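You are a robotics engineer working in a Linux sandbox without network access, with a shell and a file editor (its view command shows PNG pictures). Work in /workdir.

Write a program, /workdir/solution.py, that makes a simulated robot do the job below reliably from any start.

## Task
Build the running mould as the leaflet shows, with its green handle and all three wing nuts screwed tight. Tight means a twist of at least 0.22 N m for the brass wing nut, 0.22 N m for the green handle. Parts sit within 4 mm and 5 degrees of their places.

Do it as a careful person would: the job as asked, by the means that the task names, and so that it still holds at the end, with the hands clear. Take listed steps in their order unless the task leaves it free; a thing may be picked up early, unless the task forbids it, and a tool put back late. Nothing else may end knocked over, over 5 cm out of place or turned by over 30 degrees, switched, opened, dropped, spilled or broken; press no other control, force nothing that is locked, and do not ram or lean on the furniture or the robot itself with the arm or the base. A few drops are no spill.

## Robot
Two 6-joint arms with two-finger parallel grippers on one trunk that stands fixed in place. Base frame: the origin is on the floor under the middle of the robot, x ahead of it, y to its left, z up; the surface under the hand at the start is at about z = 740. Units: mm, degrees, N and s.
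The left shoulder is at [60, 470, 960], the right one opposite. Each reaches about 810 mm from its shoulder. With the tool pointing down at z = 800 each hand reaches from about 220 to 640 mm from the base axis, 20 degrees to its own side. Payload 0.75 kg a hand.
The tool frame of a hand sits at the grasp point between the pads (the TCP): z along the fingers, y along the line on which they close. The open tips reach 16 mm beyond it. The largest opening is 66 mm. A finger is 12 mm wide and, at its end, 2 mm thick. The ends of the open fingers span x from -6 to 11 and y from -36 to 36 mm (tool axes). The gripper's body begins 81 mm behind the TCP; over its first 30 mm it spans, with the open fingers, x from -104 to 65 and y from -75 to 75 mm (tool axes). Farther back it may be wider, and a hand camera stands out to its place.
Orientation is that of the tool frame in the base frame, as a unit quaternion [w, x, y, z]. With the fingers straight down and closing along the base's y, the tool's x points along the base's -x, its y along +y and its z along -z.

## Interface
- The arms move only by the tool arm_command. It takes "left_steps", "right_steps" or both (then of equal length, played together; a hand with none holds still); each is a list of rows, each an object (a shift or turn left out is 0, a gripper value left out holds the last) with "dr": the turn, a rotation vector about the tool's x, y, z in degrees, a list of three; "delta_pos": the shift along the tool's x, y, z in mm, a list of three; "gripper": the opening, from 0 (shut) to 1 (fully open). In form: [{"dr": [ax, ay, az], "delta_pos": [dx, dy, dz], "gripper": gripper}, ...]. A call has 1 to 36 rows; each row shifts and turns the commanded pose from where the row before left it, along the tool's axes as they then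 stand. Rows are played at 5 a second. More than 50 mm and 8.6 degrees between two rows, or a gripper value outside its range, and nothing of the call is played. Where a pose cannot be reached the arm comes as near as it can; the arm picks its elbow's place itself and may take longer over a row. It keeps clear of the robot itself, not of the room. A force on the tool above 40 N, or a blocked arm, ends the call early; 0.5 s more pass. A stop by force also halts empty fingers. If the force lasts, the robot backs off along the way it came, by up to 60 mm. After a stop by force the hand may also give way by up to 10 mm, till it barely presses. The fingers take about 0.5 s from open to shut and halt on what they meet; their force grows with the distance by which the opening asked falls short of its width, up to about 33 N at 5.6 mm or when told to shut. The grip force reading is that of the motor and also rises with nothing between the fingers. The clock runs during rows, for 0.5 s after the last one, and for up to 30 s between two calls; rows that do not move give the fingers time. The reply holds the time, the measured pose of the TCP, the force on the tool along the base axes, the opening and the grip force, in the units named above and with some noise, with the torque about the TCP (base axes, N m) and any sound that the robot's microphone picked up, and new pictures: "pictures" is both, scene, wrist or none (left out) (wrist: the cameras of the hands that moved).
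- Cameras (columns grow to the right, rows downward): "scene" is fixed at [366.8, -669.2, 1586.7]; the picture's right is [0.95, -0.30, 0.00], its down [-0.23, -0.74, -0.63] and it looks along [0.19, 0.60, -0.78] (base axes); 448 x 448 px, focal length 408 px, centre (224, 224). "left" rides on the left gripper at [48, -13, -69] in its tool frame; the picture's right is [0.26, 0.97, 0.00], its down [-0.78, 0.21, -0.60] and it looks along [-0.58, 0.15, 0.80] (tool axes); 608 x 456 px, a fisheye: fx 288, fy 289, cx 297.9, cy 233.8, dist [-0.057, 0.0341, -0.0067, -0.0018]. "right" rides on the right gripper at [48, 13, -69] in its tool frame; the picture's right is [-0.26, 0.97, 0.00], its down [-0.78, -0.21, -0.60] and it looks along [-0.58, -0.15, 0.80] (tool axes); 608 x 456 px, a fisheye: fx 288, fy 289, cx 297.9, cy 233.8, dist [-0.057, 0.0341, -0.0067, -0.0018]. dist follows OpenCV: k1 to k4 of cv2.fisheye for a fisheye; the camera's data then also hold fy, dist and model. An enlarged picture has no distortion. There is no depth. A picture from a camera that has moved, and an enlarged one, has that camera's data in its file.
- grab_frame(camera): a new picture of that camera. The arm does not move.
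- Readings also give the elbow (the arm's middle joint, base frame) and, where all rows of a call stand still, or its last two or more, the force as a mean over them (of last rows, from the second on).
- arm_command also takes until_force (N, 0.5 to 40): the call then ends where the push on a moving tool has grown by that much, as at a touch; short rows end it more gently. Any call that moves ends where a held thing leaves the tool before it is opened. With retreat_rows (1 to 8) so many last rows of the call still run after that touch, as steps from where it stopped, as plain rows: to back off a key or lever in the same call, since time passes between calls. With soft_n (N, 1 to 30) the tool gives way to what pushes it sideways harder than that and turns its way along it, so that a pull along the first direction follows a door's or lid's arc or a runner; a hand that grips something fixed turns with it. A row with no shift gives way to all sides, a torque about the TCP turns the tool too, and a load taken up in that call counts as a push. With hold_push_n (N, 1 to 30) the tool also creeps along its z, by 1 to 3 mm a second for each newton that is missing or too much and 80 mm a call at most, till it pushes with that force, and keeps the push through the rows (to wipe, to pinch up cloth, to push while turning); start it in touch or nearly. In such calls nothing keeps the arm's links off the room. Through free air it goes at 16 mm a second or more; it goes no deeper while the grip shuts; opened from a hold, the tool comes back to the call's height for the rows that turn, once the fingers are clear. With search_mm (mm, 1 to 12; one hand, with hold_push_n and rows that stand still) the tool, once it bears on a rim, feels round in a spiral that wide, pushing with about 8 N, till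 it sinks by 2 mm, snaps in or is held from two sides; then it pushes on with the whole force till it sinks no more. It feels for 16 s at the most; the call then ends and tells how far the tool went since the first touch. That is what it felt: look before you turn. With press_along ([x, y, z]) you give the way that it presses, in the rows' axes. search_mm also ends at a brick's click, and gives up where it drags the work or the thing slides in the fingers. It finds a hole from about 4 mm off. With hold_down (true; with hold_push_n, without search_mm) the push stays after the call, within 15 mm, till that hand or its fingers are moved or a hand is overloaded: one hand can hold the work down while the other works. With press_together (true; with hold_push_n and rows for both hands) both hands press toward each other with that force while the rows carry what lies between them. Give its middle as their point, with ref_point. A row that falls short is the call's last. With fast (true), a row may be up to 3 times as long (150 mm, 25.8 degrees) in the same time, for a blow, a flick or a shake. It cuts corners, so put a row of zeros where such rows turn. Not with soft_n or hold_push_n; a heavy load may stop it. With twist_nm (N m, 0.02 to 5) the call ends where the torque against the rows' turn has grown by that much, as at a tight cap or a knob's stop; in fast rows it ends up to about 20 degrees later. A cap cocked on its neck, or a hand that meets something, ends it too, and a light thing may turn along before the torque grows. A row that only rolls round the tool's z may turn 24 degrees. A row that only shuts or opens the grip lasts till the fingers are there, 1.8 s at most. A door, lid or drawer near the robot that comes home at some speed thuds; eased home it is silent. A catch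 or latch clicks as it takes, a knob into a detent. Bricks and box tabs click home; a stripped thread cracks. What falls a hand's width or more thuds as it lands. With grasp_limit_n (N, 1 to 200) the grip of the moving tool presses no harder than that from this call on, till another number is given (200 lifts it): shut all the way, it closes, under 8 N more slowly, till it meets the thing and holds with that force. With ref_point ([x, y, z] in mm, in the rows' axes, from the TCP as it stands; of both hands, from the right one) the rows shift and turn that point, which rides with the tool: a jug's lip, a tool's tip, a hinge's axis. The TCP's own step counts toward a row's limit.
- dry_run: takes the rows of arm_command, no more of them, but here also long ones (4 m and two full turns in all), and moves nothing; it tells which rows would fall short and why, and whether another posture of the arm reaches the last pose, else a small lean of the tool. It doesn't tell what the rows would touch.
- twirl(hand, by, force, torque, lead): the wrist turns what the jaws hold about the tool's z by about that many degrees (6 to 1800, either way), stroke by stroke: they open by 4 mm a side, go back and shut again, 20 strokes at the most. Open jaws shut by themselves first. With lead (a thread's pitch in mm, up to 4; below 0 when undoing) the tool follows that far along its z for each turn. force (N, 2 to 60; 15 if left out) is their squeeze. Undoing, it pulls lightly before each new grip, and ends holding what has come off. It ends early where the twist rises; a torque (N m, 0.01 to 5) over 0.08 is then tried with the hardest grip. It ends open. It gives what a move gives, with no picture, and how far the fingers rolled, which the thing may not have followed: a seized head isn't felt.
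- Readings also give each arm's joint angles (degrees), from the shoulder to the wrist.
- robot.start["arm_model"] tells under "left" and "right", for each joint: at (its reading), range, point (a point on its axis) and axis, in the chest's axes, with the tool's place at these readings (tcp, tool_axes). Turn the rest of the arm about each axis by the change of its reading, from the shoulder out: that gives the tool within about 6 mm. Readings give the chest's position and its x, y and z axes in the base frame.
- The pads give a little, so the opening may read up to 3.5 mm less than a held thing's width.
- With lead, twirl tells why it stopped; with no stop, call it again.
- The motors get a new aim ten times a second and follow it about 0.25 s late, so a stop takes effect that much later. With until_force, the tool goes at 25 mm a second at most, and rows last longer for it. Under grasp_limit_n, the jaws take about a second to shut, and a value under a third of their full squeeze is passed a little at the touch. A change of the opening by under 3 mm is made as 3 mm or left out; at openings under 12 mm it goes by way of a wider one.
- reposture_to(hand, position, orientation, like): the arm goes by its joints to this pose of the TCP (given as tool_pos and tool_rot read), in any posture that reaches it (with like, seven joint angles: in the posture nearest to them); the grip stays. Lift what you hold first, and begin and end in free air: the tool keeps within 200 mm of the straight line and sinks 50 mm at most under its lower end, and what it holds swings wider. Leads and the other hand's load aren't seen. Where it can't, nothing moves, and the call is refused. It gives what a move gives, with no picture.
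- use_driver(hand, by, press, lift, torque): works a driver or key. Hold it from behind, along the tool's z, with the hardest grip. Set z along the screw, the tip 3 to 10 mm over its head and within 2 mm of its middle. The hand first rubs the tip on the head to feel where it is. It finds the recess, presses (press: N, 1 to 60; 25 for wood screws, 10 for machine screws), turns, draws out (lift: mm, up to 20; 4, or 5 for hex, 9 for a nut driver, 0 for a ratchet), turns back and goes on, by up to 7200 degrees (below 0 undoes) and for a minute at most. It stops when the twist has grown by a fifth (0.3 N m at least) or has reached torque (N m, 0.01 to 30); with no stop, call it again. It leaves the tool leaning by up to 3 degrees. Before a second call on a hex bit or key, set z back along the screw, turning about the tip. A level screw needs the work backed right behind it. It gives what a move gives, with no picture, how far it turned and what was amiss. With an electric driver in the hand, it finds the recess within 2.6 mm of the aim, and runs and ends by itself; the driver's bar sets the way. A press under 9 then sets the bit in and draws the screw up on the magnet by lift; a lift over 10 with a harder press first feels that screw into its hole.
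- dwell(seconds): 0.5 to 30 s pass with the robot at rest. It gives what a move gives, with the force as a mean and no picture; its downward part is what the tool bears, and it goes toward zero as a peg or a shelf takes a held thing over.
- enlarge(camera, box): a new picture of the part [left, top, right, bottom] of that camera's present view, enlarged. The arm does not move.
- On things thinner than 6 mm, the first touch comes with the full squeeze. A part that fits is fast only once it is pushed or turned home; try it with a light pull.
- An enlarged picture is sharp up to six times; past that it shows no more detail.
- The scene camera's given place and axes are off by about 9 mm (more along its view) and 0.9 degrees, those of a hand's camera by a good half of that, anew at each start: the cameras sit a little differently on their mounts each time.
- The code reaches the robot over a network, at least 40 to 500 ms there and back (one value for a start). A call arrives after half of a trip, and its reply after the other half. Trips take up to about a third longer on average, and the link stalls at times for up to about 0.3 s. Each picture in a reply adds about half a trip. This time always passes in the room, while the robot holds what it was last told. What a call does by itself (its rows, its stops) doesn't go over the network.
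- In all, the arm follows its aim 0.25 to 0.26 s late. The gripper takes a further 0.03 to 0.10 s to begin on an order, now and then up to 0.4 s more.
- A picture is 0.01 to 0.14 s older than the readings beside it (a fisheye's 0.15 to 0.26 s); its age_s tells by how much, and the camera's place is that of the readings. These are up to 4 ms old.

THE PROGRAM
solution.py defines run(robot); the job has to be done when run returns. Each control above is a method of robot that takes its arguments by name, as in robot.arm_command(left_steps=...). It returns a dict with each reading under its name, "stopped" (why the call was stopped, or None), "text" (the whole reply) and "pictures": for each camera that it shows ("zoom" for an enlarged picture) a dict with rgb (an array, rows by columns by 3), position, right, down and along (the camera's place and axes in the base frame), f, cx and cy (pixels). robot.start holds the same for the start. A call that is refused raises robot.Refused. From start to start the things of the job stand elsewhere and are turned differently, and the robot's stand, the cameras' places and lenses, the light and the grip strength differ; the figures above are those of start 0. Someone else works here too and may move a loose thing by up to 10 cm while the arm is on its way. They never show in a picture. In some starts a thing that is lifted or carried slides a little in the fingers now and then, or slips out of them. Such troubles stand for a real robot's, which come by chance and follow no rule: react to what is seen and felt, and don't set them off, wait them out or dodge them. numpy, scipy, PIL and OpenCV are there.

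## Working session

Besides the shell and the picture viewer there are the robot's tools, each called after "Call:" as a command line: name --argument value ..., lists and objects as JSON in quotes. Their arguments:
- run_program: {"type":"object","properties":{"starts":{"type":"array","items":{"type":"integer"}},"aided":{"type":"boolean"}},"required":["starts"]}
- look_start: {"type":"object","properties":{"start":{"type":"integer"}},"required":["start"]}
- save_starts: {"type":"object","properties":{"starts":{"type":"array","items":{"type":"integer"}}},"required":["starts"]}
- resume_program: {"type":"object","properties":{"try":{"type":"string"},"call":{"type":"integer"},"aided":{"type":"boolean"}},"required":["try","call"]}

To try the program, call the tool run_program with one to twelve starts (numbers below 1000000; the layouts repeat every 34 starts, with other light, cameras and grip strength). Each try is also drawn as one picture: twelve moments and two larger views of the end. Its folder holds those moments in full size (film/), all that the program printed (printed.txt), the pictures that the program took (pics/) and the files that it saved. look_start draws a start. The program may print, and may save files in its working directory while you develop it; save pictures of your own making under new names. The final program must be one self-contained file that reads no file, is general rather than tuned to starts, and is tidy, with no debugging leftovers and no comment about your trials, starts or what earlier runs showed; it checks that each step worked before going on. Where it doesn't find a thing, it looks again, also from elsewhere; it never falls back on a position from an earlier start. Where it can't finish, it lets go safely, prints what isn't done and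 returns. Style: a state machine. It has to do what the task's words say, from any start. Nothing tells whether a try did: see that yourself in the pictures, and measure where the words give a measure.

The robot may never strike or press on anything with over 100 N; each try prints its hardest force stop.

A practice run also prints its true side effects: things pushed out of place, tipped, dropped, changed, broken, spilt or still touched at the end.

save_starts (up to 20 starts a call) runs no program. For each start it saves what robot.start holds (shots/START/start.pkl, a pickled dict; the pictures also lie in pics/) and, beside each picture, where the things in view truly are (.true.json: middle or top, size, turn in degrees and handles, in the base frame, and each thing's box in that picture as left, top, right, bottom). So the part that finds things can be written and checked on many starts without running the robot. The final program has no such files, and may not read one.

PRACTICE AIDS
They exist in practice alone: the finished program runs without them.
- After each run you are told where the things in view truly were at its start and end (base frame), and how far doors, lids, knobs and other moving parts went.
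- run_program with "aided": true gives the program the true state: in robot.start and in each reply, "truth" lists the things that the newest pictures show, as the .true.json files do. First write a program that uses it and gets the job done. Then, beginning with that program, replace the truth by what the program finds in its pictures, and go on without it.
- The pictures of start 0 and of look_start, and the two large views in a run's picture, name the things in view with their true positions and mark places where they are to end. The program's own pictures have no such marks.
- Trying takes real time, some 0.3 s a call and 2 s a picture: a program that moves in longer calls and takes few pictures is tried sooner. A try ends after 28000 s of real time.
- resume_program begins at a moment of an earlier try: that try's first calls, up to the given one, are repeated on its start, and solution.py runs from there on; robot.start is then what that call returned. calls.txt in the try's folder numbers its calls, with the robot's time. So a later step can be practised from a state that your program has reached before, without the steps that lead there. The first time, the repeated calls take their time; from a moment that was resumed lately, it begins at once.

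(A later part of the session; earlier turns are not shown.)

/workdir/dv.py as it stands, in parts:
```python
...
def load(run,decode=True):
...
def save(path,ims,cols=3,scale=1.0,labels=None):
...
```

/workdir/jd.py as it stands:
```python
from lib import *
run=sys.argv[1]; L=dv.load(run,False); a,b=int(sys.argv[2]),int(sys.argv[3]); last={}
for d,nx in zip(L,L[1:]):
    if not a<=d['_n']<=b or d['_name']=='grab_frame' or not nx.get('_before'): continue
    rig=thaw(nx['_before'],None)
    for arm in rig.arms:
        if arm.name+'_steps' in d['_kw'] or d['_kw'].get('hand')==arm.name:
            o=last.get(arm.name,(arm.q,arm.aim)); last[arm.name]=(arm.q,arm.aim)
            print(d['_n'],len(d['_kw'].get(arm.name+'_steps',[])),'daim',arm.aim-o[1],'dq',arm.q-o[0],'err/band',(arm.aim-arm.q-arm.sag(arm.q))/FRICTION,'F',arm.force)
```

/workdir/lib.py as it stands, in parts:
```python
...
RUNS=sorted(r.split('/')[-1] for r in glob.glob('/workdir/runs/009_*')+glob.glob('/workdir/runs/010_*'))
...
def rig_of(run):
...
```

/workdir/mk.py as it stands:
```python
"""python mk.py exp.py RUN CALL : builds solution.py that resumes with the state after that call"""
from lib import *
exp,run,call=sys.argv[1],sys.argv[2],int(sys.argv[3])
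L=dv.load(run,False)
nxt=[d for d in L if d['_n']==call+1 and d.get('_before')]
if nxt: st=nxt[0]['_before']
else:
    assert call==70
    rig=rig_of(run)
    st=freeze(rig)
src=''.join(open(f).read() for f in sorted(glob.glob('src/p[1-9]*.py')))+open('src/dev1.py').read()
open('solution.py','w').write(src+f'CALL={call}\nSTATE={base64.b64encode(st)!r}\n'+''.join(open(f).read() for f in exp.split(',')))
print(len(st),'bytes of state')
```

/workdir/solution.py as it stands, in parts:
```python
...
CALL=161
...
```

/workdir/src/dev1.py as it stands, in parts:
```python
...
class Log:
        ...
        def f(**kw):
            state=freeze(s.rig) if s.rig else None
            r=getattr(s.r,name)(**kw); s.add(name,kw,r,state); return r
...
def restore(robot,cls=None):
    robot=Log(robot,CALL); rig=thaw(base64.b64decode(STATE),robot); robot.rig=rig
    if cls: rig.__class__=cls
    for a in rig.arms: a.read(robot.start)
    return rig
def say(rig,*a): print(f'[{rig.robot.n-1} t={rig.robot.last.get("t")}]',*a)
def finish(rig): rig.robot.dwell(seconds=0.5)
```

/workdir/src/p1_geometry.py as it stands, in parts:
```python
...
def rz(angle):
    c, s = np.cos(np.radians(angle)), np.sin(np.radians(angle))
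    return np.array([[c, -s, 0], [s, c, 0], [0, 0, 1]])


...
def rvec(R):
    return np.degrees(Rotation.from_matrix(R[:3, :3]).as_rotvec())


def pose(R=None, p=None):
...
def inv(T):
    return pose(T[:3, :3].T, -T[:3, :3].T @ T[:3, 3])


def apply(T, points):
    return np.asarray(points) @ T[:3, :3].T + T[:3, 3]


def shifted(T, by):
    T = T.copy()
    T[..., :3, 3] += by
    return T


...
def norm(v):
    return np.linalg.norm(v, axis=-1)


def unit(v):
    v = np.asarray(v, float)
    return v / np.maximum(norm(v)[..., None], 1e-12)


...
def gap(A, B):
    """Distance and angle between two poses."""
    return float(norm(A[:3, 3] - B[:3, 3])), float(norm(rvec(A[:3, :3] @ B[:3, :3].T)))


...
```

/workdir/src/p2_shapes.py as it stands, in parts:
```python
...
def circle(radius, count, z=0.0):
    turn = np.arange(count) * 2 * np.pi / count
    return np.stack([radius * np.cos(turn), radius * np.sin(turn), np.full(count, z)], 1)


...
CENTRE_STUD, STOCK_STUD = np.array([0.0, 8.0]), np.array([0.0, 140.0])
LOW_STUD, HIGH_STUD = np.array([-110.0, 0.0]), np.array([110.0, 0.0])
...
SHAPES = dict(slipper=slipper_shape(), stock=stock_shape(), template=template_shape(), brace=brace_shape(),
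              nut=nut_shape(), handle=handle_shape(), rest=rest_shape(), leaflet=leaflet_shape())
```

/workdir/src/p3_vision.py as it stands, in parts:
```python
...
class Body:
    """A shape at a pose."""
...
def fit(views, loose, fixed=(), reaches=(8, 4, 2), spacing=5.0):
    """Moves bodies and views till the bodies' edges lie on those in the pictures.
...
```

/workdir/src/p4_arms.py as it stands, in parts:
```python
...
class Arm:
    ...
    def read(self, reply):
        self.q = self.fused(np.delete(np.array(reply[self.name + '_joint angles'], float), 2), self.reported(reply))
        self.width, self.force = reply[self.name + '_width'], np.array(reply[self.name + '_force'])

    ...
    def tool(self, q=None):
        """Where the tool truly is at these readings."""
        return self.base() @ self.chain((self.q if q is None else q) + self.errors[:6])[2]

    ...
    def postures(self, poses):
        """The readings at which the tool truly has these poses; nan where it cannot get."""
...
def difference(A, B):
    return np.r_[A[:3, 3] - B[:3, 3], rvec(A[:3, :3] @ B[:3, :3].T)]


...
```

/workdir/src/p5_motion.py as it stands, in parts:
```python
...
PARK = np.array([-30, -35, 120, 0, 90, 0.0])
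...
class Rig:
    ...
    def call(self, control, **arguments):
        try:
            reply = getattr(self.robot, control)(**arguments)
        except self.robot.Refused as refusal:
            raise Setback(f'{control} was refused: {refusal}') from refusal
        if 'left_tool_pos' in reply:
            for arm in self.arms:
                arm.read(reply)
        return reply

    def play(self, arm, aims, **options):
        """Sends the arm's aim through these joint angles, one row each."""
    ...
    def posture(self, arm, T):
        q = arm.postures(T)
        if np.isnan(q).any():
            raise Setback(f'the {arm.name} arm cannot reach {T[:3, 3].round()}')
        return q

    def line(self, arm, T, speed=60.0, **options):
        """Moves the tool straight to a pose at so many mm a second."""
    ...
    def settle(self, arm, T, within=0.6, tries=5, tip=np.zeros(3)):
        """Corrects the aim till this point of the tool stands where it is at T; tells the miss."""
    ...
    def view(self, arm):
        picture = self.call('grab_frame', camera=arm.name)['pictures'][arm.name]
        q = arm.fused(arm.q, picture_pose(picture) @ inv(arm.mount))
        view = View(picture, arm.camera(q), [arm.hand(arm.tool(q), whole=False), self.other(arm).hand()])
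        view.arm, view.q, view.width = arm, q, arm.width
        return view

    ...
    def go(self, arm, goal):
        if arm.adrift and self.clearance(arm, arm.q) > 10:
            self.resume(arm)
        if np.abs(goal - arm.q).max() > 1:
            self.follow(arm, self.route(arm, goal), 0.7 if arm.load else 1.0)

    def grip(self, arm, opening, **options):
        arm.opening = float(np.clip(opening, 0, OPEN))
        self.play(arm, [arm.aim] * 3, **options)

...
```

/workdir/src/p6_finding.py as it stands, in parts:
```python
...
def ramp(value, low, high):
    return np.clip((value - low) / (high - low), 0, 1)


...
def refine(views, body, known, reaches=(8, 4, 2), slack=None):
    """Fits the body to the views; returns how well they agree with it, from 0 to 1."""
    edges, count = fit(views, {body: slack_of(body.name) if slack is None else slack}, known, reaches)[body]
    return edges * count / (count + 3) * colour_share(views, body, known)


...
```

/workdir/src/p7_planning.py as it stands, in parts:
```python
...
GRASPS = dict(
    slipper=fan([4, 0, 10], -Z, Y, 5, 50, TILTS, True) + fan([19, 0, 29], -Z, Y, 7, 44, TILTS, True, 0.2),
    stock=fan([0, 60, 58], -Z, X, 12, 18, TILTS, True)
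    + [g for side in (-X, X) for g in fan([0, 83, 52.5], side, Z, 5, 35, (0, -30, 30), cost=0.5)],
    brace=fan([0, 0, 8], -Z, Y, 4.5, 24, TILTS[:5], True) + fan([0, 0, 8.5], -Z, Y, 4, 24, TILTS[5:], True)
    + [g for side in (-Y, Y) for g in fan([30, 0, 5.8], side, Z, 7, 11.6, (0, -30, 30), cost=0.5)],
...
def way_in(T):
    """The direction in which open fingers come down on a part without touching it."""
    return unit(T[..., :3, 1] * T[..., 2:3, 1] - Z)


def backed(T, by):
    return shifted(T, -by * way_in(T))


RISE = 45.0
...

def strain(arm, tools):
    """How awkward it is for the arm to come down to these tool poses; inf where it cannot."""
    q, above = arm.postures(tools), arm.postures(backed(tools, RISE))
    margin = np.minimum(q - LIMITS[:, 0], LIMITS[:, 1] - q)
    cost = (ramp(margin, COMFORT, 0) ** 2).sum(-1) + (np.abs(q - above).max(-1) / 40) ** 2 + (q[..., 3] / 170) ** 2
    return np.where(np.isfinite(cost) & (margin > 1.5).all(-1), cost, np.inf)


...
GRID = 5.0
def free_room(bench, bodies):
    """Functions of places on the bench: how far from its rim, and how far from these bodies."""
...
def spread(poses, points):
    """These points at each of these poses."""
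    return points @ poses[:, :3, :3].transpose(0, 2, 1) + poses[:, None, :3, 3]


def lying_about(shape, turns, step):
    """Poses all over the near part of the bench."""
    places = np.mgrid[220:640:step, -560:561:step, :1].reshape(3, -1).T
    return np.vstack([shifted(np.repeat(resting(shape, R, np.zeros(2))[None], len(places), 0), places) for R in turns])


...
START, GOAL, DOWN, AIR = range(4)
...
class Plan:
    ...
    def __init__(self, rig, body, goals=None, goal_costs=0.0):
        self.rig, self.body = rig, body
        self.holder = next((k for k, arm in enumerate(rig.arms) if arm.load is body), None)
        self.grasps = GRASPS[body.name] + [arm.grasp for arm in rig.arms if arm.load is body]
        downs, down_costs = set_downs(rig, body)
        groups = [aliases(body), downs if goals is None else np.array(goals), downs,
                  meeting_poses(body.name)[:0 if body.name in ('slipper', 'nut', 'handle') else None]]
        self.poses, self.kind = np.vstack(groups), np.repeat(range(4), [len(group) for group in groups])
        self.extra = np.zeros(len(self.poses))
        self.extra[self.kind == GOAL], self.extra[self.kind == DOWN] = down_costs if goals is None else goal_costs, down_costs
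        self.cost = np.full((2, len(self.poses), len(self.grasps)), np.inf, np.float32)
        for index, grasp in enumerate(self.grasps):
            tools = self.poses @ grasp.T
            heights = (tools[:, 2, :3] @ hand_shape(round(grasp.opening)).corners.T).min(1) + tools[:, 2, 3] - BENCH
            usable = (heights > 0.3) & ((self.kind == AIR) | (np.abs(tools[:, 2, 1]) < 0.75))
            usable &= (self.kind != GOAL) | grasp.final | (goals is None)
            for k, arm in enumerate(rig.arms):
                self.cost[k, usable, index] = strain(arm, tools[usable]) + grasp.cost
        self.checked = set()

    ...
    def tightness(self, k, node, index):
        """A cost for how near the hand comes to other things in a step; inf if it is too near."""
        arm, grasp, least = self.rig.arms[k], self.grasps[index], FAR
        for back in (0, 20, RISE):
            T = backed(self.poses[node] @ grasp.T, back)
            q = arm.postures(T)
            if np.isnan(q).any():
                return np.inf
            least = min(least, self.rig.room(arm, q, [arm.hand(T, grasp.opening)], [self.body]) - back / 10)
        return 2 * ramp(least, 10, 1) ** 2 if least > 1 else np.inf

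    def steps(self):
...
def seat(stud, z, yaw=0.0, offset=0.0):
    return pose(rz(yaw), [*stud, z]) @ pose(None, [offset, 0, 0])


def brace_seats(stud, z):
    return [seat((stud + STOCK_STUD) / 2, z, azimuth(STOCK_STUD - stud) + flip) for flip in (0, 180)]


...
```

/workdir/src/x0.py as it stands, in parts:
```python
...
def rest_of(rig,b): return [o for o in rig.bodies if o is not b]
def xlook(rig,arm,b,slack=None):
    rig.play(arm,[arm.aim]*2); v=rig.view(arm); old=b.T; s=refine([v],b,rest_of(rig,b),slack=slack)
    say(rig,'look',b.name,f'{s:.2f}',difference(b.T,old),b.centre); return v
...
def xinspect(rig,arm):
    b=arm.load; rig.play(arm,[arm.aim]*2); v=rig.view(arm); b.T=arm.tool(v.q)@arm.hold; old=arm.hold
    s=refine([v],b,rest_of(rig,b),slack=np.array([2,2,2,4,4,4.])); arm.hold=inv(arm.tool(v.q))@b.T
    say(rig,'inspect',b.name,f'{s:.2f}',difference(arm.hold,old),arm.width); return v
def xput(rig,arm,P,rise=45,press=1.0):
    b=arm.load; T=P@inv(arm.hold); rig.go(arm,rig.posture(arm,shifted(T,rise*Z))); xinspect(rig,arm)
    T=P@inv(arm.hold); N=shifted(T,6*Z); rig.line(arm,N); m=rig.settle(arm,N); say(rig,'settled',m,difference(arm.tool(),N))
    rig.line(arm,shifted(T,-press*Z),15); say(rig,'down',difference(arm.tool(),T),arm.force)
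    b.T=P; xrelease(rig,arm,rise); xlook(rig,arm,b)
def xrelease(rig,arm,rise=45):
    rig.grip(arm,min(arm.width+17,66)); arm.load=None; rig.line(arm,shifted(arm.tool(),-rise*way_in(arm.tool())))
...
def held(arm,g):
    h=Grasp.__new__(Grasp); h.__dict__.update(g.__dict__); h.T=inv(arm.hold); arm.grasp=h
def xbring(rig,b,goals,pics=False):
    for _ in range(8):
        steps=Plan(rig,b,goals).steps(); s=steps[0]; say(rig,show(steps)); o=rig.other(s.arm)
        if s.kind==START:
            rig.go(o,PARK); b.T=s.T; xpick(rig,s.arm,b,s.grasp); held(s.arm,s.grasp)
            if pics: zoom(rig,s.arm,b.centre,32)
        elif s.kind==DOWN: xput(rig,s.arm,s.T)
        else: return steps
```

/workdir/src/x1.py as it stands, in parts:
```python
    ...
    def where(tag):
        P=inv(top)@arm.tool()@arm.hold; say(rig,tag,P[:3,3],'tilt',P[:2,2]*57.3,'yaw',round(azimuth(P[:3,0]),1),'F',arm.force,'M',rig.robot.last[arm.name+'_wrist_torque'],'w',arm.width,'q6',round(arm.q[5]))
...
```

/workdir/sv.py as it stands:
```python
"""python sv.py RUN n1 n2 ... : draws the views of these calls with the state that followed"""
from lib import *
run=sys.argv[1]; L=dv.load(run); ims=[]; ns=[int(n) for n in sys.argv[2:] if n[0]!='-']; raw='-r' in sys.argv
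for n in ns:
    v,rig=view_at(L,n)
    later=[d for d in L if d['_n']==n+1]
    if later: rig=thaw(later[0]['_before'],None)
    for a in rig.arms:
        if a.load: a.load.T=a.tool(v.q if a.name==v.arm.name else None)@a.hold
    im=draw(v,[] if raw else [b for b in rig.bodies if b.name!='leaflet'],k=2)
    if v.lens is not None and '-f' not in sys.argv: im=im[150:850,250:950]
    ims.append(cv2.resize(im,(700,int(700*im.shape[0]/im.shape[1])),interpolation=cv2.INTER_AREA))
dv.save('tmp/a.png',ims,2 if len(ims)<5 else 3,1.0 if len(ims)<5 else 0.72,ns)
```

```bash
cd /workdir
cat >> src/p7_planning.py <<'E'


MOULD = dict(stock=[seat(CENTRE_STUD, 0)], template=[seat(CENTRE_STUD, 0)],
             brace=brace_seats(LOW_STUD, 72)[:1] + brace_seats(HIGH_STUD, 84)[:1])
SCREWS = [(CENTRE_STUD, 84), (LOW_STUD, 91), (HIGH_STUD, 103), (STOCK_STUD, 103)]
ELBOW_ROOM = 24.0


def footprints(site):
    return [Body('slipper', SHAPES['slipper'], site), Body('stock', SHAPES['stock'], site @ seat(CENTRE_STUD, 0))]


def upright_strain(arm, places):
    """The strain of standing straight above these places with the wrist's roll in mid range."""
    outward = unit((places - arm.shoulder) * [1, 1, 0])
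    tools = np.zeros((len(places), 4, 4))
    tools[:, :3], tools[:, 3, 3] = np.stack([-outward, np.cross(Z, outward), 0 * outward - Z, places], 2), 1
    return strain(arm, tools)


def sites(rig, slipper):
    """Poses for the slipper at which the arms can build the mould, and their costs; the best first."""
    poses = np.vstack([[slipper.T], lying_about(slipper.shape, [rz(yaw) for yaw in range(0, 360, 10)], 20)])
    cost = np.r_[0, 2 + norm(poses[1:, :2, 3] - slipper.T[:2, 3]) / 700]
    for stud, z in SCREWS:
        places = spread(poses, np.array([[*stud, z + 22]]))[:, 0]
        cost = cost + 2 * np.minimum(*(upright_strain(arm, places) for arm in rig.arms))
        poses, cost = poses[np.isfinite(cost)], cost[np.isfinite(cost)]
    base = np.mgrid[-130:131:20, -25:26:50, :1].reshape(3, -1).T
    outline = spread(poses, np.vstack([base, np.mgrid[-9:10:18, -46:176:17, :1].reshape(3, -1).T]))
    rim, fixtures = (f(outline).min(1) for f in free_room(rig.bench, [b for b in rig.bodies if b.name not in GRASPS]))
    cost = cost + np.where((rim > 10) & (fixtures > 35), 2 * ramp(rim, 35, 10) ** 2 + 3 * ramp(fixtures, 110, 35) ** 2, np.inf)
    for body in rig.bodies:
        if body.name in GRASPS and body is not slipper:
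            room = free_room(rig.bench, [body])[1](outline[:, :len(base) if body.name == 'stock' else None]).min(1)
            cost = cost + np.where(room < ELBOW_ROOM + GRID, 5 if body.name == 'template' else 3, 1.5 * ramp(room, 90, ELBOW_ROOM) ** 2)
    best = np.argsort(cost)[:min(1500, np.isfinite(cost).sum())]
    poses, cost = poses[best], cost[best]
    for name, seats in MOULD.items():
        for place, body in zip(seats, [body for body in rig.bodies if body.name == name]):
            handed = name == 'template' and body.T[2, 2] < 0.8
            cost = cost + np.min([strain(arm, poses @ place @ grasp.T) + grasp.cost + 2 * ((arm.side * body.T[1, 3] > 0) != handed)
                                  for arm in rig.arms for grasp in GRASPS[name] if grasp.final], 0)
    best = np.argsort(cost)[:min(60, np.isfinite(cost).sum())]
    return poses[best], cost[best]
E
cat > t1.py <<'E'
from lib import *
def top(rig,extra=[],k=0.5):
    im=np.zeros((int(800*k),int(1500*k),3),np.uint8)
    def px(p): return np.int32(np.stack([(750-p[:,1])*k,(900-p[:,0])*k],1))
    cv2.fillConvexPoly(im,cv2.convexHull(px(rig.bench.corners)),(20,60,70))
    for a in rig.arms: cv2.circle(im,tuple(px(a.shoulder[None])[0]),int(590*k),(70,70,70))
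    C=dict(slipper=(150,90,40),stock=(220,190,120),template=(200,200,220),brace=(220,50,50),nut=(255,220,0),handle=(0,220,0),rest=(110,70,60),leaflet=(90,90,90))
    for b in sorted(rig.bodies,key=lambda b:b.name!='rest'):
        for h in b.shape.hulls: cv2.fillConvexPoly(im,cv2.convexHull(px(apply(b.T,h))),C[b.name])
    for b in extra: cv2.polylines(im,[cv2.convexHull(px(apply(b.T,b.shape.corners)))],True,(255,0,255))
    return im
if __name__=='__main__':
  ims=[]
  for run in RUNS:
    rig=rig_of(run); S=[b for b in rig.bodies if b.name=='slipper'][0]; t=time.time(); P,c=sites(rig,S)
    print(run,f'{time.time()-t:.1f}s',c[[0,5,-1]],gap(P[0],S.T)); ims.append(top(rig,footprints(P[0]),0.35))
  dv.save('tmp/a.png',ims,3,1,RUNS)
E
cp t1.py topv.py; export OMP_NUM_THREADS=1 OPENBLAS_NUM_THREADS=1; timeout 550 python t1.py
```

```text
009_start0 1.2s [5.23 6.31 8.02] (153.57262399783795, 63.48849902502611)
009_start1 1.2s [4.62 4.86 6.01] (103.90406666769599, 24.919221905607305)
010_start11 1.2s [3.46 3.94 5.93] (121.48476301421567, 127.53863157140889)
010_start13 1.1s [3.   3.31 4.34] (138.14422566017748, 82.56836084372273)
010_start17 1.2s [2.5  2.52 2.88] (96.5298686377264, 10.864435946525955)
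010_start20 1.2s [3.08 3.32 3.88] (116.68848294866807, 9.136006516583835)
010_start24 1.2s [3.29 3.76 5.61] (96.34957081349106, 145.58762584509444)
010_start27 1.2s [4.58 6.63 7.54] (107.035184752561, 3.4641659202768516)
010_start3 1.1s [3.1  3.34 5.08] (79.4157669798866, 163.3229731604647)
010_start30 1.1s [4.79 5.43 6.93] (173.54986181512524, 95.53726019423539)
010_start33 1.1s [2.8  3.42 6.23] (141.6155735723126, 136.91082469010328)
010_start5 1.1s [5.05 5.11 5.35] (474.3241364288785, 61.35688627205126)
010_start7 1.1s [5.77 6.55 8.32] (33.263355565260106, 155.02634076580392)
010_start9 1.1s [5.64 5.82 6.76] (633.9674465586861, 80.07981660925803)
```

View /workdir/tmp/a.png

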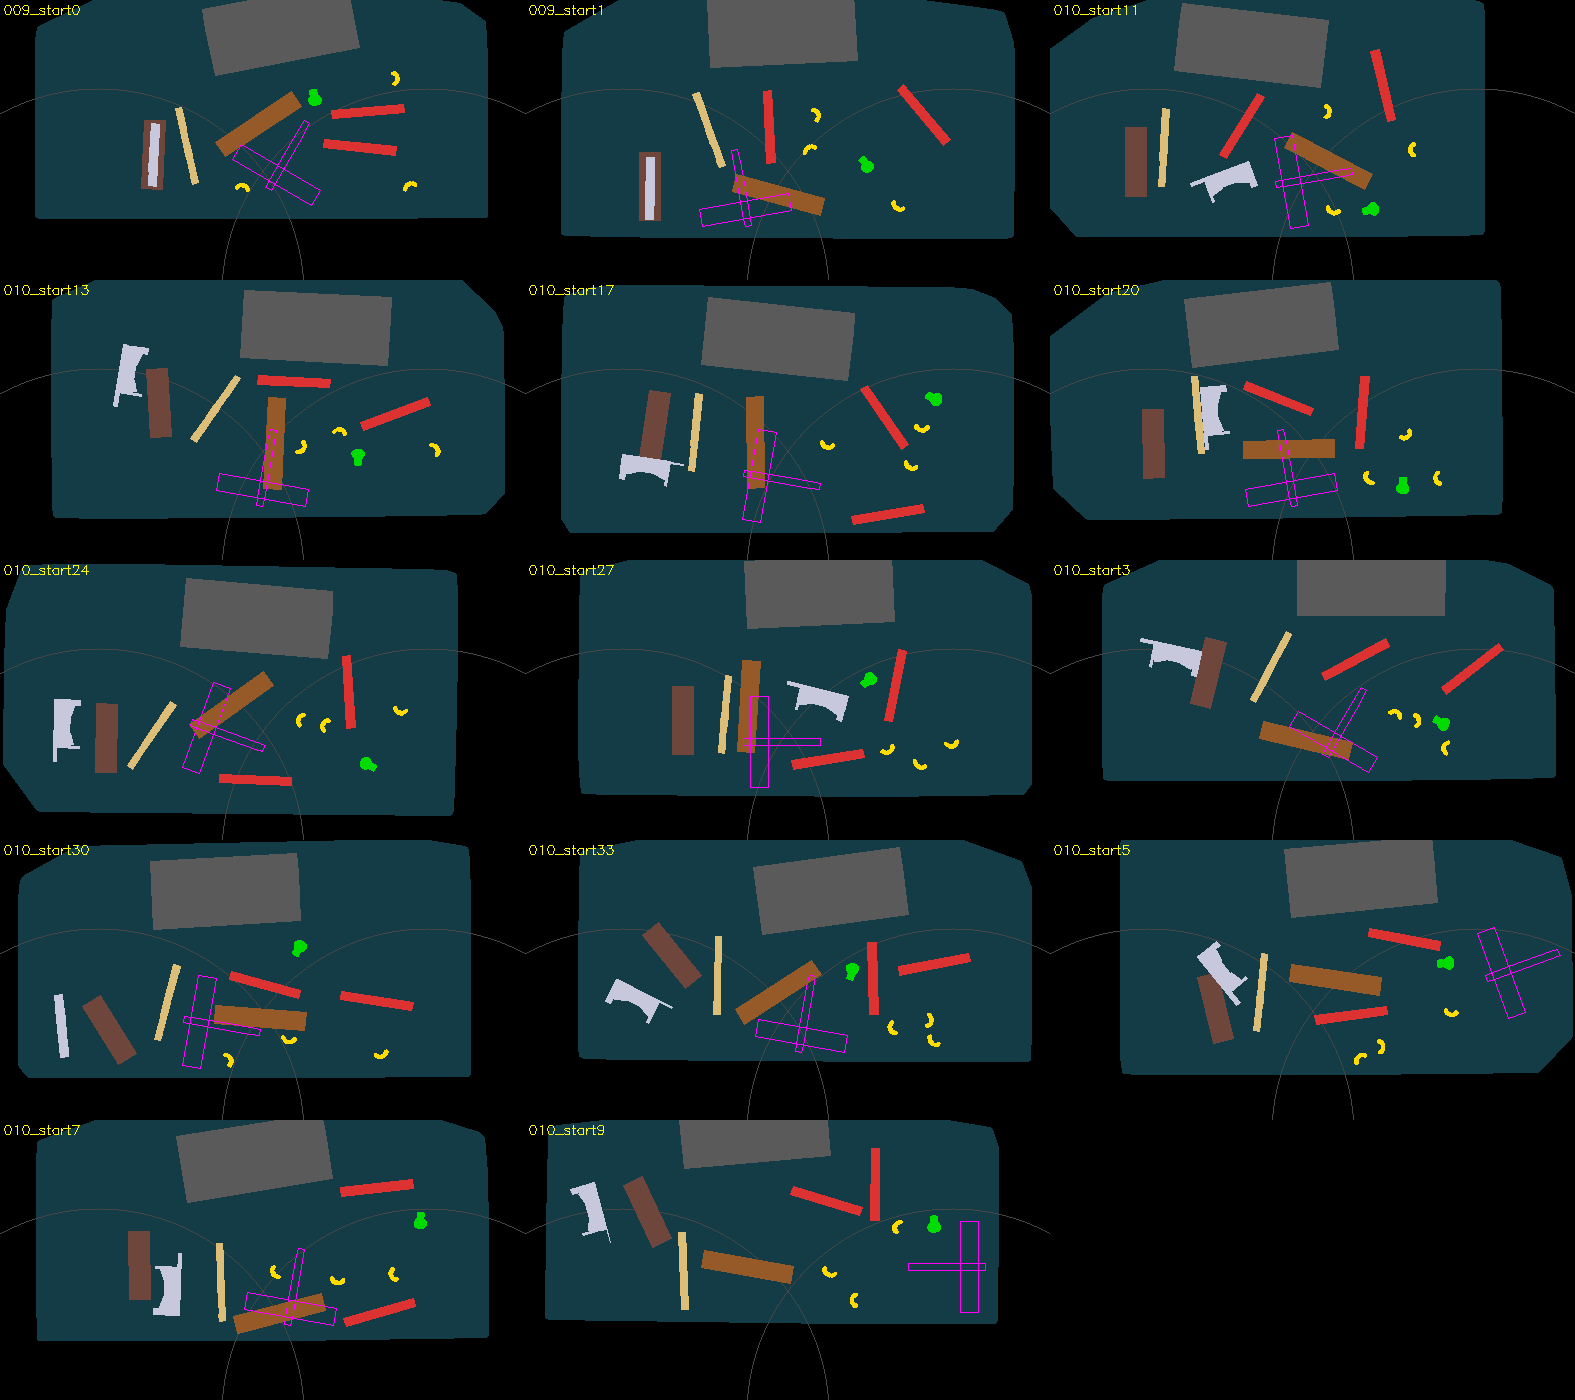

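```bash
cd /workdir && cat >> src/x0.py <<'E'
def part(rig,n): return [b for b in rig.bodies if b.name==n][0]
def xboth(rig,arm,others):
    b=arm.load; rig.play(arm,[arm.aim]*1); v=rig.view(arm); b.T=arm.tool(v.q)@arm.hold; old={o:o.T for o in others+[b]}
    r=fit([v],{b:np.array([2,2,2,4,4,4.]),**{o:np.array([2,2,.3,.3,.3,2]) for o in others}},[o for o in rig.bodies if o is not b and o not in others],(6,3,2))
    arm.hold=inv(arm.tool(v.q))@b.T
    say(rig,'both',*[f'{o.name} {r[o][0]:.2f}/{r[o][1]} {difference(o.T,old[o])}' for o in old]); return v
def xwhere(rig,arm,P,tag):
    D=inv(P)@arm.tool()@arm.hold; say(rig,tag,D[:3,3],rvec(D),'F',arm.force,'w',arm.width)
E
cat > src/x1.py <<'E'
def run(robot):
    rig=restore(robot); L,R=rig.arms; S=part(rig,'slipper'); st=part(rig,'stock')
    P,c=sites(rig,S); s=xbring(rig,S,P[:5])[0]; rig.robot.dwell(seconds=0.5); xput(rig,s.arm,s.T)
    rig.reserved=footprints(S.T)
    s=xbring(rig,st,[S.T@seat(CENTRE_STUD,0)])[0]; arm=s.arm
    def at(z): return S.T@seat(CENTRE_STUD,z)@inv(arm.hold)
    rig.go(arm,rig.posture(arm,at(100))); xboth(rig,arm,[S])
    rig.line(arm,at(70)); rig.settle(arm,at(70)); xboth(rig,arm,[S]); rig.settle(arm,at(68)); xwhere(rig,arm,S.T@seat(CENTRE_STUD,0),'above')
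    for z in (64,60,50,26,18,8,-2):
        rig.line(arm,at(z),20); xwhere(rig,arm,S.T@seat(CENTRE_STUD,0),f'cmd {z}'); xboth(rig,arm,[S]);  xwhere(rig,arm,S.T@seat(CENTRE_STUD,0),f'seen {z}')
        if (inv(S.T)@st.T)[2,3]>z+4: break
    finish(rig)
E
python mk.py src/x0.py,src/x1.py 010_start13 70
```

```text
4008 bytes of state
```

Call:
resume_program --try "010_start13" --call 70 --aided true

```text
start 13: the program ran to its end; ended at 278 s after 91 calls; force stops 0; side effects: horse stock is still touched; picture: runs/015_start13/film.png
truly, at the start (base frame, mm): mould slipper middle [434.0, -39.0, 791.0], turned 177.0 degrees; mould stock middle [534.0, 129.0, 791.0], turned -126.0 degrees; zinc template middle [626.0, 369.0, 744.0], turned -99.0 degrees; red brace middle [609.0, -95.0, 746.0], turned -93.0 degrees; red brace middle [515.0, -384.0, 746.0], turned 110.0 degrees; green handle middle [389.0, -276.0, 757.0], turned 180.0 degrees; brass wing nut middle [466.0, -225.0, 748.0], turned -99.0 degrees; brass wing nut middle [419.0, -116.0, 748.0], turned 147.0 degrees; brass wing nut middle [413.0, -498.0, 748.0], turned -149.0 degrees
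truly, at the end (base frame, mm): mould slipper middle [304.0, -1.0, 791.0], turned -101.0 degrees; mould stock middle [368.0, -13.0, 791.0], turned -100.0 degrees; zinc template middle [626.0, 369.0, 744.0], turned -99.0 degrees; red brace middle [609.0, -95.0, 746.0], turned -93.0 degrees; red brace middle [515.0, -384.0, 746.0], turned 110.0 degrees; green handle middle [389.0, -276.0, 757.0], turned 180.0 degrees; brass wing nut middle [466.0, -225.0, 748.0], turned -99.0 degrees; brass wing nut middle [419.0, -116.0, 748.0], turned 147.0 degrees; brass wing nut middle [413.0, -498.0, 748.0], turned -149.0 degrees; template rest middle [552.0, 290.0, 781.0], turned -87.0 degrees; leaflet middle [762.0, -159.0, 873.0], turned -93.0 degrees
tock 0.74 [ 0.14  0.15 -0.03 -0.61  0.07 -0.11] 17.3
[125 t=None] lG(308,1|t1)
[128 t=None] both slipper 0.83/250 [ 0.77  0.03  0.08 -0.1   0.24 -0.04] stock 0.88/198 [ 0.02 -0.06 -0.03 -0.05 -0.01  0.03]
[136 t=None] both slipper 0.84/261 [ 0.04 -0.04  0.11 -0.07  0.08  0.02] stock 0.87/197 [ 0.08 -0.07 -0.01 -0.08 -0.15 -0.03]
[139 t=252.3] above [-0.14  0.27 67.88] [-0.04  0.06  0.16] F [-0.3  0.1 -4.2] w 17.3
[140 t=254.1] cmd 64 [-0.02  0.82 62.08] [ 0.15 -0.12 -0.24] F [ 3.3 -6.7  0.7] w 17.3
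[142 t=None] both slipper 0.84/268 [-0.17  0.11  0.05 -0.1   0.01 -0.02] stock 0.87/198 [-0.02 -0.03  0.   -0.02  0.09  0.02]
[142 t=None] seen 64 [ 0.05  0.94 61.95] [ 0.05 -0.04 -0.19] F [ 4.3 -6.3 -0.9] w 17.3
[143 t=256.8] cmd 60 [ 0.2   0.7  60.05] [ 0.01 -0.06  0.03] F [  7.1 -10.7  -0.2] w 17.3
[145 t=None] both slipper 0.86/267 [-0.01 -0.04 -0.   -0.    0.02 -0.04] stock 0.87/199 [-0.17  0.01  0.09 -0.05  0.09 -0.05]
[145 t=None] seen 60 [ 0.13  0.39 60.13] [-0.06 -0.12  0.02] F [ 6.4 -9.3 -1.4] w 17.3
[146 t=260.2] cmd 50 [ 1.5   0.67 48.95] [ 0.16 -0.44  0.25] F [ 2.6 -2.8  0.7] w 17.3
[148 t=None] both slipper 0.80/274 [ 0.16 -0.47 -0.11 -0.03  0.07  0.03] stock 0.87/199 [-0.    0.03  0.02  0.01  0.02 -0.02]
[148 t=None] seen 50 [ 0.93  0.29 48.9 ] [ 0.19 -0.37  0.2 ] F [ 1.8 -1.8  0.1] w 17.3
[149 t=264.9] cmd 26 [-2.07 -0.07 23.9 ] [-0.08  0.38  0.04] F [-5.3  8.9  0.1] w 17.3
[151 t=None] both slipper 0.84/253 [0.89 0.9  0.09 0.01 0.11 0.02] stock 0.87/198 [-0.1  -0.13  0.1  -0.07  0.07  0.06]
[151 t=None] seen 26 [-0.9  -0.76 23.79] [0.02 0.33 0.07] F [-3.2  6.6 -1.1] w 17.3
[152 t=268.1] cmd 18 [ 0.64  0.78 18.77] [ 0.09 -0.28 -0.15] F [-1.   0.7  0.2] w 17.3
[154 t=None] both slipper 0.83/272 [ 0.31 -0.32  0.05 -0.06  0.07 -0.06] stock 0.88/199 [ 0.05  0.01 -0.12 -0.04 -0.12 -0.03]
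[154 t=None] seen 18 [ 0.26  0.5  18.37] [ 0.26 -0.21 -0.11] F [-0.9  1.9  0.3] w 17.3
[155 t=271.6] cmd 8 [ 0.16 -0.35  8.51] [-0.04 -0.05  0.21] F [-3.3  6.  -0.2] w 17.3
[157 t=None] both slipper 0.81/298 [ 0.57 -0.69 -0.01  0.05  0.04  0.  ] stock 0.86/200 [0.09 0.07 0.11 0.08 0.13 0.  ]
[157 t=None] seen 8 [-0.4  -0.89  8.57] [-0.14 -0.04  0.27] F [-4.4  5.2  0.4] w 17.3
[158 t=275.2] cmd -2 [-0.1   0.14  1.1 ] [-0.05 -0.05 -0.  ] F [-4.6  5.2  2.4] w 17.3
[160 t=None] both slipper 0.76/296 [ 0.07  0.43  0.03 -0.05 -0.05 -0.03] stock 0.88/182 [ 0.18 -0.23 -0.18 -0.1  -0.06  0.12]
[160 t=None] seen -2 [0.62 0.4  0.79] [-0.03 -0.1   0.14] F [-3.9  5.6  2.3] w 17.3
```

```bash
cd /workdir && head -32 runs/015_start13/printed.txt; python sv.py 015_start13 128 136 148 160 -f
```

```text
[70 t=143.5] rS(434,-35|t0) rG(300,0|t0)
[76 t=None] look slipper 0.62 [ 0.45  0.15 -0.24  0.1  -0.28 -0.02] [433.86 -34.98 791.16]
[77 t=158.2] near [ 3.12  0.21  3.54  0.38 -0.2  -0.33]
[81 t=162.9] settled 0.7095547426515028 [ 0.3   0.44  0.41 -0.07 -0.03  0.01] [ 0.21 -0.2   0.4  -0.08 -0.19  0.02]
[83 t=None] look slipper 0.51 [-0.36  0.08  0.01 -0.08 -0.02 -0.02] [433.48 -34.83 791.18]
[84 t=166.7] down [-0.14  0.95  2.61  0.12 -0.29 -0.06]
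[86 t=169.2] settled 1.6798831090471356 [-1.06  0.76 -0.84 -0.13  0.21 -0.06]
[87 t=171.2] gripped 49.6 33.1 [-0.7   1.15 -1.22  0.04  0.19 -0.14] [-5.5 -5.9  0.8]
[90 t=None] inspect slipper 0.41 [ 0.05  1.51 -0.57 -0.62 -0.32 -0.01] 49.6
[90 t=None] rG(300,0|t1)
[94 t=None] inspect slipper 0.50 [ 0.1  -0.06 -0.2   0.26  0.56  0.1 ] 49.6
[100 t=190.7] settled 2.2612141428409087 [-0.17 -1.62 -1.28 -0.36  0.06  0.05]
[101 t=192.7] down [ 0.4   1.23  2.84  0.42 -0.12 -0.06] [-0.4 -2.9 -1.5]
[105 t=None] look slipper 0.68 [ 0.35  2.18 -0.08  0.28 -0.14  0.  ] [300.23   1.92 791.32]
[105 t=None] lS(486,166|t0) lG(308,1|t0)
[110 t=None] look stock 0.78 [ 0.22  0.1   0.34 -0.11  0.19 -0.11] [532.74 133.57 791.8 ]
[111 t=215.7] near [ 2.09 -2.24  4.14 -0.25 -0.25 -0.15]
[116 t=221.7] settled 1.0765097908438441 [-0.66  0.51 -0.58 -0.07  0.04  0.09] [-0.03 -0.19  0.09  0.1  -0.13 -0.05]
[118 t=None] look stock 0.78 [-0.16  0.17  0.2   0.03  0.07  0.05] [532.67 133.76 791.93]
[119 t=225.3] down [ 0.19 -0.13  3.1  -0.44 -0.54  0.05]
[121 t=227.6] settled 2.059188731425427 [ 1.26 -1.34  0.74 -0.16 -0.01  0.02]
[122 t=229.2] gripped 17.3 32.8 [ 1.02 -1.44  0.9  -0.24  0.05  0.04] [ 8.4 -4.4 -0.1]
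[125 t=None] inspect stock 0.74 [ 0.14  0.15 -0.03 -0.61  0.07 -0.11] 17.3
[125 t=None] lG(308,1|t1)
[128 t=None] both slipper 0.83/250 [ 0.77  0.03  0.08 -0.1   0.24 -0.04] stock 0.88/198 [ 0.02 -0.06 -0.03 -0.05 -0.01  0.03]
[136 t=None] both slipper 0.84/261 [ 0.04 -0.04  0.11 -0.07  0.08  0.02] stock 0.87/197 [ 0.08 -0.07 -0.01 -0.08 -0.15 -0.03]
[139 t=252.3] above [-0.14  0.27 67.88] [-0.04  0.06  0.16] F [-0.3  0.1 -4.2] w 17.3
[140 t=254.1] cmd 64 [-0.02  0.82 62.08] [ 0.15 -0.12 -0.24] F [ 3.3 -6.7  0.7] w 17.3
[142 t=None] both slipper 0.84/268 [-0.17  0.11  0.05 -0.1   0.01 -0.02] stock 0.87/198 [-0.02 -0.03  0.   -0.02  0.09  0.02]
[142 t=None] seen 64 [ 0.05  0.94 61.95] [ 0.05 -0.04 -0.19] F [ 4.3 -6.3 -0.9] w 17.3
[143 t=256.8] cmd 60 [ 0.2   0.7  60.05] [ 0.01 -0.06  0.03] F [  7.1 -10.7  -0.2] w 17.3
[145 t=None] both slipper 0.86/267 [-0.01 -0.04 -0.   -0.    0.02 -0.04] stock 0.87/199 [-0.17  0.01  0.09 -0.05  0.09 -0.05]
```

View /workdir/tmp/a.png

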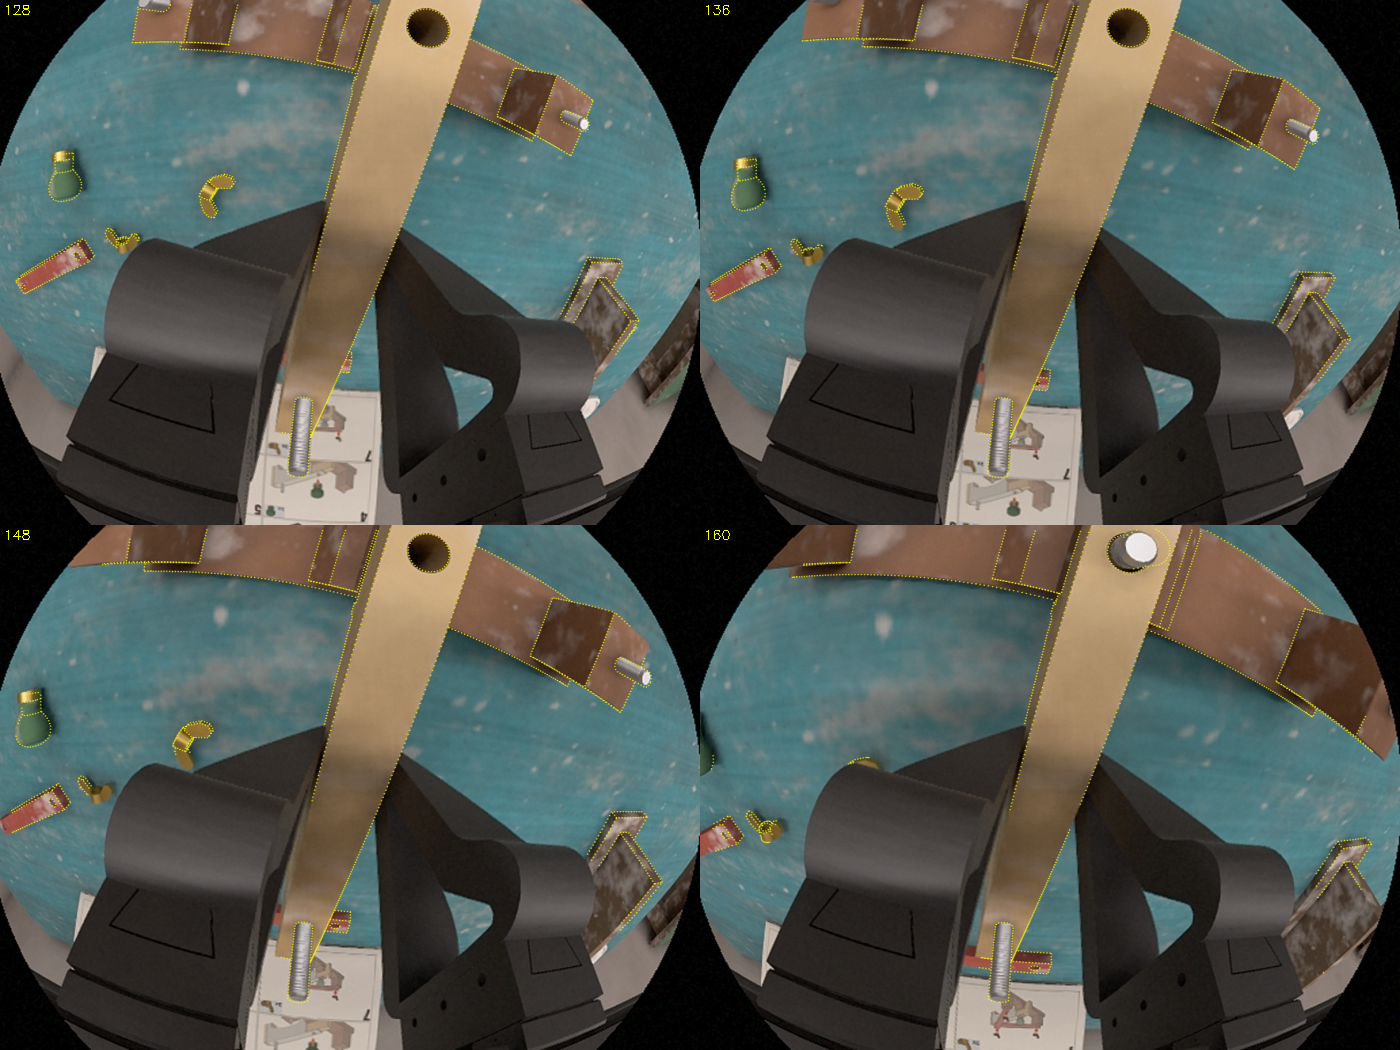

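```bash
cd /workdir && python - <<'E'
s=open('src/p7_planning.py').read()
s=s.replace('''def backed(T, by):
    return shifted(T, -by * way_in(T))
''','''def backed(T, by, aloft=False):
    """The tool so far back on its way to a part that lies on the bench or is held aloft."""
    return shifted(T, -by * np.where(np.asarray(aloft)[..., None], T[..., :3, 2], way_in(T)))
''')
s=s.replace("def strain(arm, tools):","def strain(arm, tools, aloft=False):").replace("arm.postures(backed(tools, RISE))","arm.postures(backed(tools, RISE, aloft))")
s=s.replace("strain(arm, tools[usable]) + grasp.cost","strain(arm, tools[usable], self.kind[usable] == AIR) + grasp.cost")
s=s.replace("T = backed(self.poses[node] @ grasp.T, back)","T = backed(self.poses[node] @ grasp.T, back, self.kind[node] == AIR)")
open('src/p7_planning.py','w').write(s)
s=open('src/p5_motion.py').read()
s=s.replace("""                arm.read(reply)
        return reply""","""                arm.read(reply)
                if arm.load:
                    arm.load.T = arm.tool() @ arm.hold
        return reply""")
open('src/p5_motion.py','w').write(s)
s=open('src/x0.py').read()
s=s.replace("        else: return steps","        elif s.kind==AIR: xhand(rig,s,steps[1])\n        else: return steps")
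s+='''def xhand(rig,s,t):
    a,c,g=s.arm,t.arm,t.grasp; b=a.load
    rig.go(c,PARK); rig.go(a,rig.posture(a,s.T@inv(a.hold))); xinspect(rig,a)
    rig.grip(c,g.opening); rig.go(c,rig.posture(c,backed(b.T@g.T,45,True)))
    for back in (45,14):
        N=backed(b.T@g.T,back,True); rig.line(c,N); m=rig.settle(c,N,1.0,3); say(rig,'settled',m)
        rig.play(c,[c.aim]); v=rig.view(c); old=b.T; sc=refine([v],b,rest_of(rig,b),slack=np.array([2,2,2,2,2,2.])); say(rig,'taker sees',sc,difference(b.T,old)); a.hold=inv(a.tool())@b.T
    T=b.T@g.T; rig.line(c,T,30); m=rig.settle(c,T,1,2); say(rig,'in',difference(c.tool(),T)); rig.grip(c,0); say(rig,'taken',c.width,a.width,a.force,c.force)
    c.hold=inv(c.tool())@b.T; c.load=b; a.load=None; rig.grip(a,min(a.width+17,66)); rig.line(a,backed(a.tool(),50,True)); xinspect(rig,c); held(c,g); rig.go(a,PARK)
'''
open('src/x0.py','w').write(s)
E
cat > src/x1.py <<'E'
def run(robot):
    rig=restore(robot); L,R=rig.arms; S=part(rig,'slipper'); st=part(rig,'stock'); te=part(rig,'template')
    xrelease(rig,L); xlook(rig,L,st); xlook(rig,L,S); say(rig,difference(inv(S.T)@st.T,seat(CENTRE_STUD,0)))
    s=xbring(rig,te,[st.T])[0]; arm=s.arm
    def at(z,x=0): return st.T@pose(None,[x,0,z])@inv(arm.hold)
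    rig.go(arm,rig.posture(arm,at(85,4))); xboth(rig,arm,[S,st])
    rig.line(arm,at(38,4)); rig.settle(arm,at(38,4)); xboth(rig,arm,[S,st]); rig.settle(arm,at(35,0)); xwhere(rig,arm,st.T,'above')
    for z in (29,18,9,-2):
        rig.line(arm,at(z,-0.3),20); xwhere(rig,arm,st.T,f'cmd {z}'); xboth(rig,arm,[S,st]);  xwhere(rig,arm,st.T,f'seen {z}')
        if (inv(st.T)@te.T)[2,3]>z+4: break
    finish(rig)
E
python mk.py src/x0.py,src/x1.py 015_start13 160
```

```text
4730 bytes of state
```

Call:
resume_program --try "015_start13" --call 160 --aided true

```text
start 13: the program crashed; ended at 284 s after 6 calls; force stops 0; side effects: none; picture: runs/016_start13/film.png
truly, at the start (base frame, mm): mould slipper middle [434.0, -39.0, 791.0], turned 177.0 degrees; mould stock middle [534.0, 129.0, 791.0], turned -126.0 degrees; zinc template middle [626.0, 369.0, 744.0], turned -99.0 degrees; red brace middle [609.0, -95.0, 746.0], turned -93.0 degrees; red brace middle [515.0, -384.0, 746.0], turned 110.0 degrees; green handle middle [389.0, -276.0, 757.0], turned 180.0 degrees; brass wing nut middle [466.0, -225.0, 748.0], turned -99.0 degrees; brass wing nut middle [419.0, -116.0, 748.0], turned 147.0 degrees; brass wing nut middle [413.0, -498.0, 748.0], turned -149.0 degrees
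truly, at the end (base frame, mm): mould slipper middle [304.0, -1.0, 791.0], turned -101.0 degrees; mould stock middle [368.0, -14.0, 791.0], turned -101.0 degrees; zinc template middle [626.0, 369.0, 744.0], turned -99.0 degrees; red brace middle [609.0, -95.0, 746.0], turned -93.0 degrees; red brace middle [515.0, -384.0, 746.0], turned 110.0 degrees; green handle middle [389.0, -276.0, 757.0], turned 180.0 degrees; brass wing nut middle [466.0, -225.0, 748.0], turned -99.0 degrees; brass wing nut middle [419.0, -116.0, 748.0], turned 147.0 degrees; brass wing nut middle [413.0, -498.0, 748.0], turned -149.0 degrees; template rest middle [552.0, 290.0, 781.0], turned -87.0 degrees; leaflet middle [762.0, -159.0, 873.0], turned -93.0 degrees
[164 t=None] look stock 0.66 [ 0.18 -0.19  0.11  0.23 -0.37  0.16] [367.36  -9.98 791.29]
[166 t=None] look slipper 0.74 [-0.18 -0.06  0.09  0.08  0.17  0.07] [303.34   2.01 791.69]
[166 t=None] [ 0.41  1.06 -0.13  0.47  0.1  -0.12]
Traceback (most recent call last):
  File "solution.py", line 1512, in run
    s=xbring(rig,te,[st.T])[0]; arm=s.arm
      ~~~~~~^^^^^^^^^^^^^^^
  File "solution.py", line 1485, in xbring
    steps=Plan(rig,b,goals).steps(); s=steps[0]; say(rig,show(steps)); o=rig.other(s.arm)
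  File "solution.py", line 1326, in steps
    chain, before = self.cheapest(), self.cost.copy()
                    ~~~~~~~~~~~~~^^
  File "solution.py", line 1311, in cheapest
    raise Setback(f'no way to move the {self.body.name}')
<run_path>.Setback: no way to move the template
```

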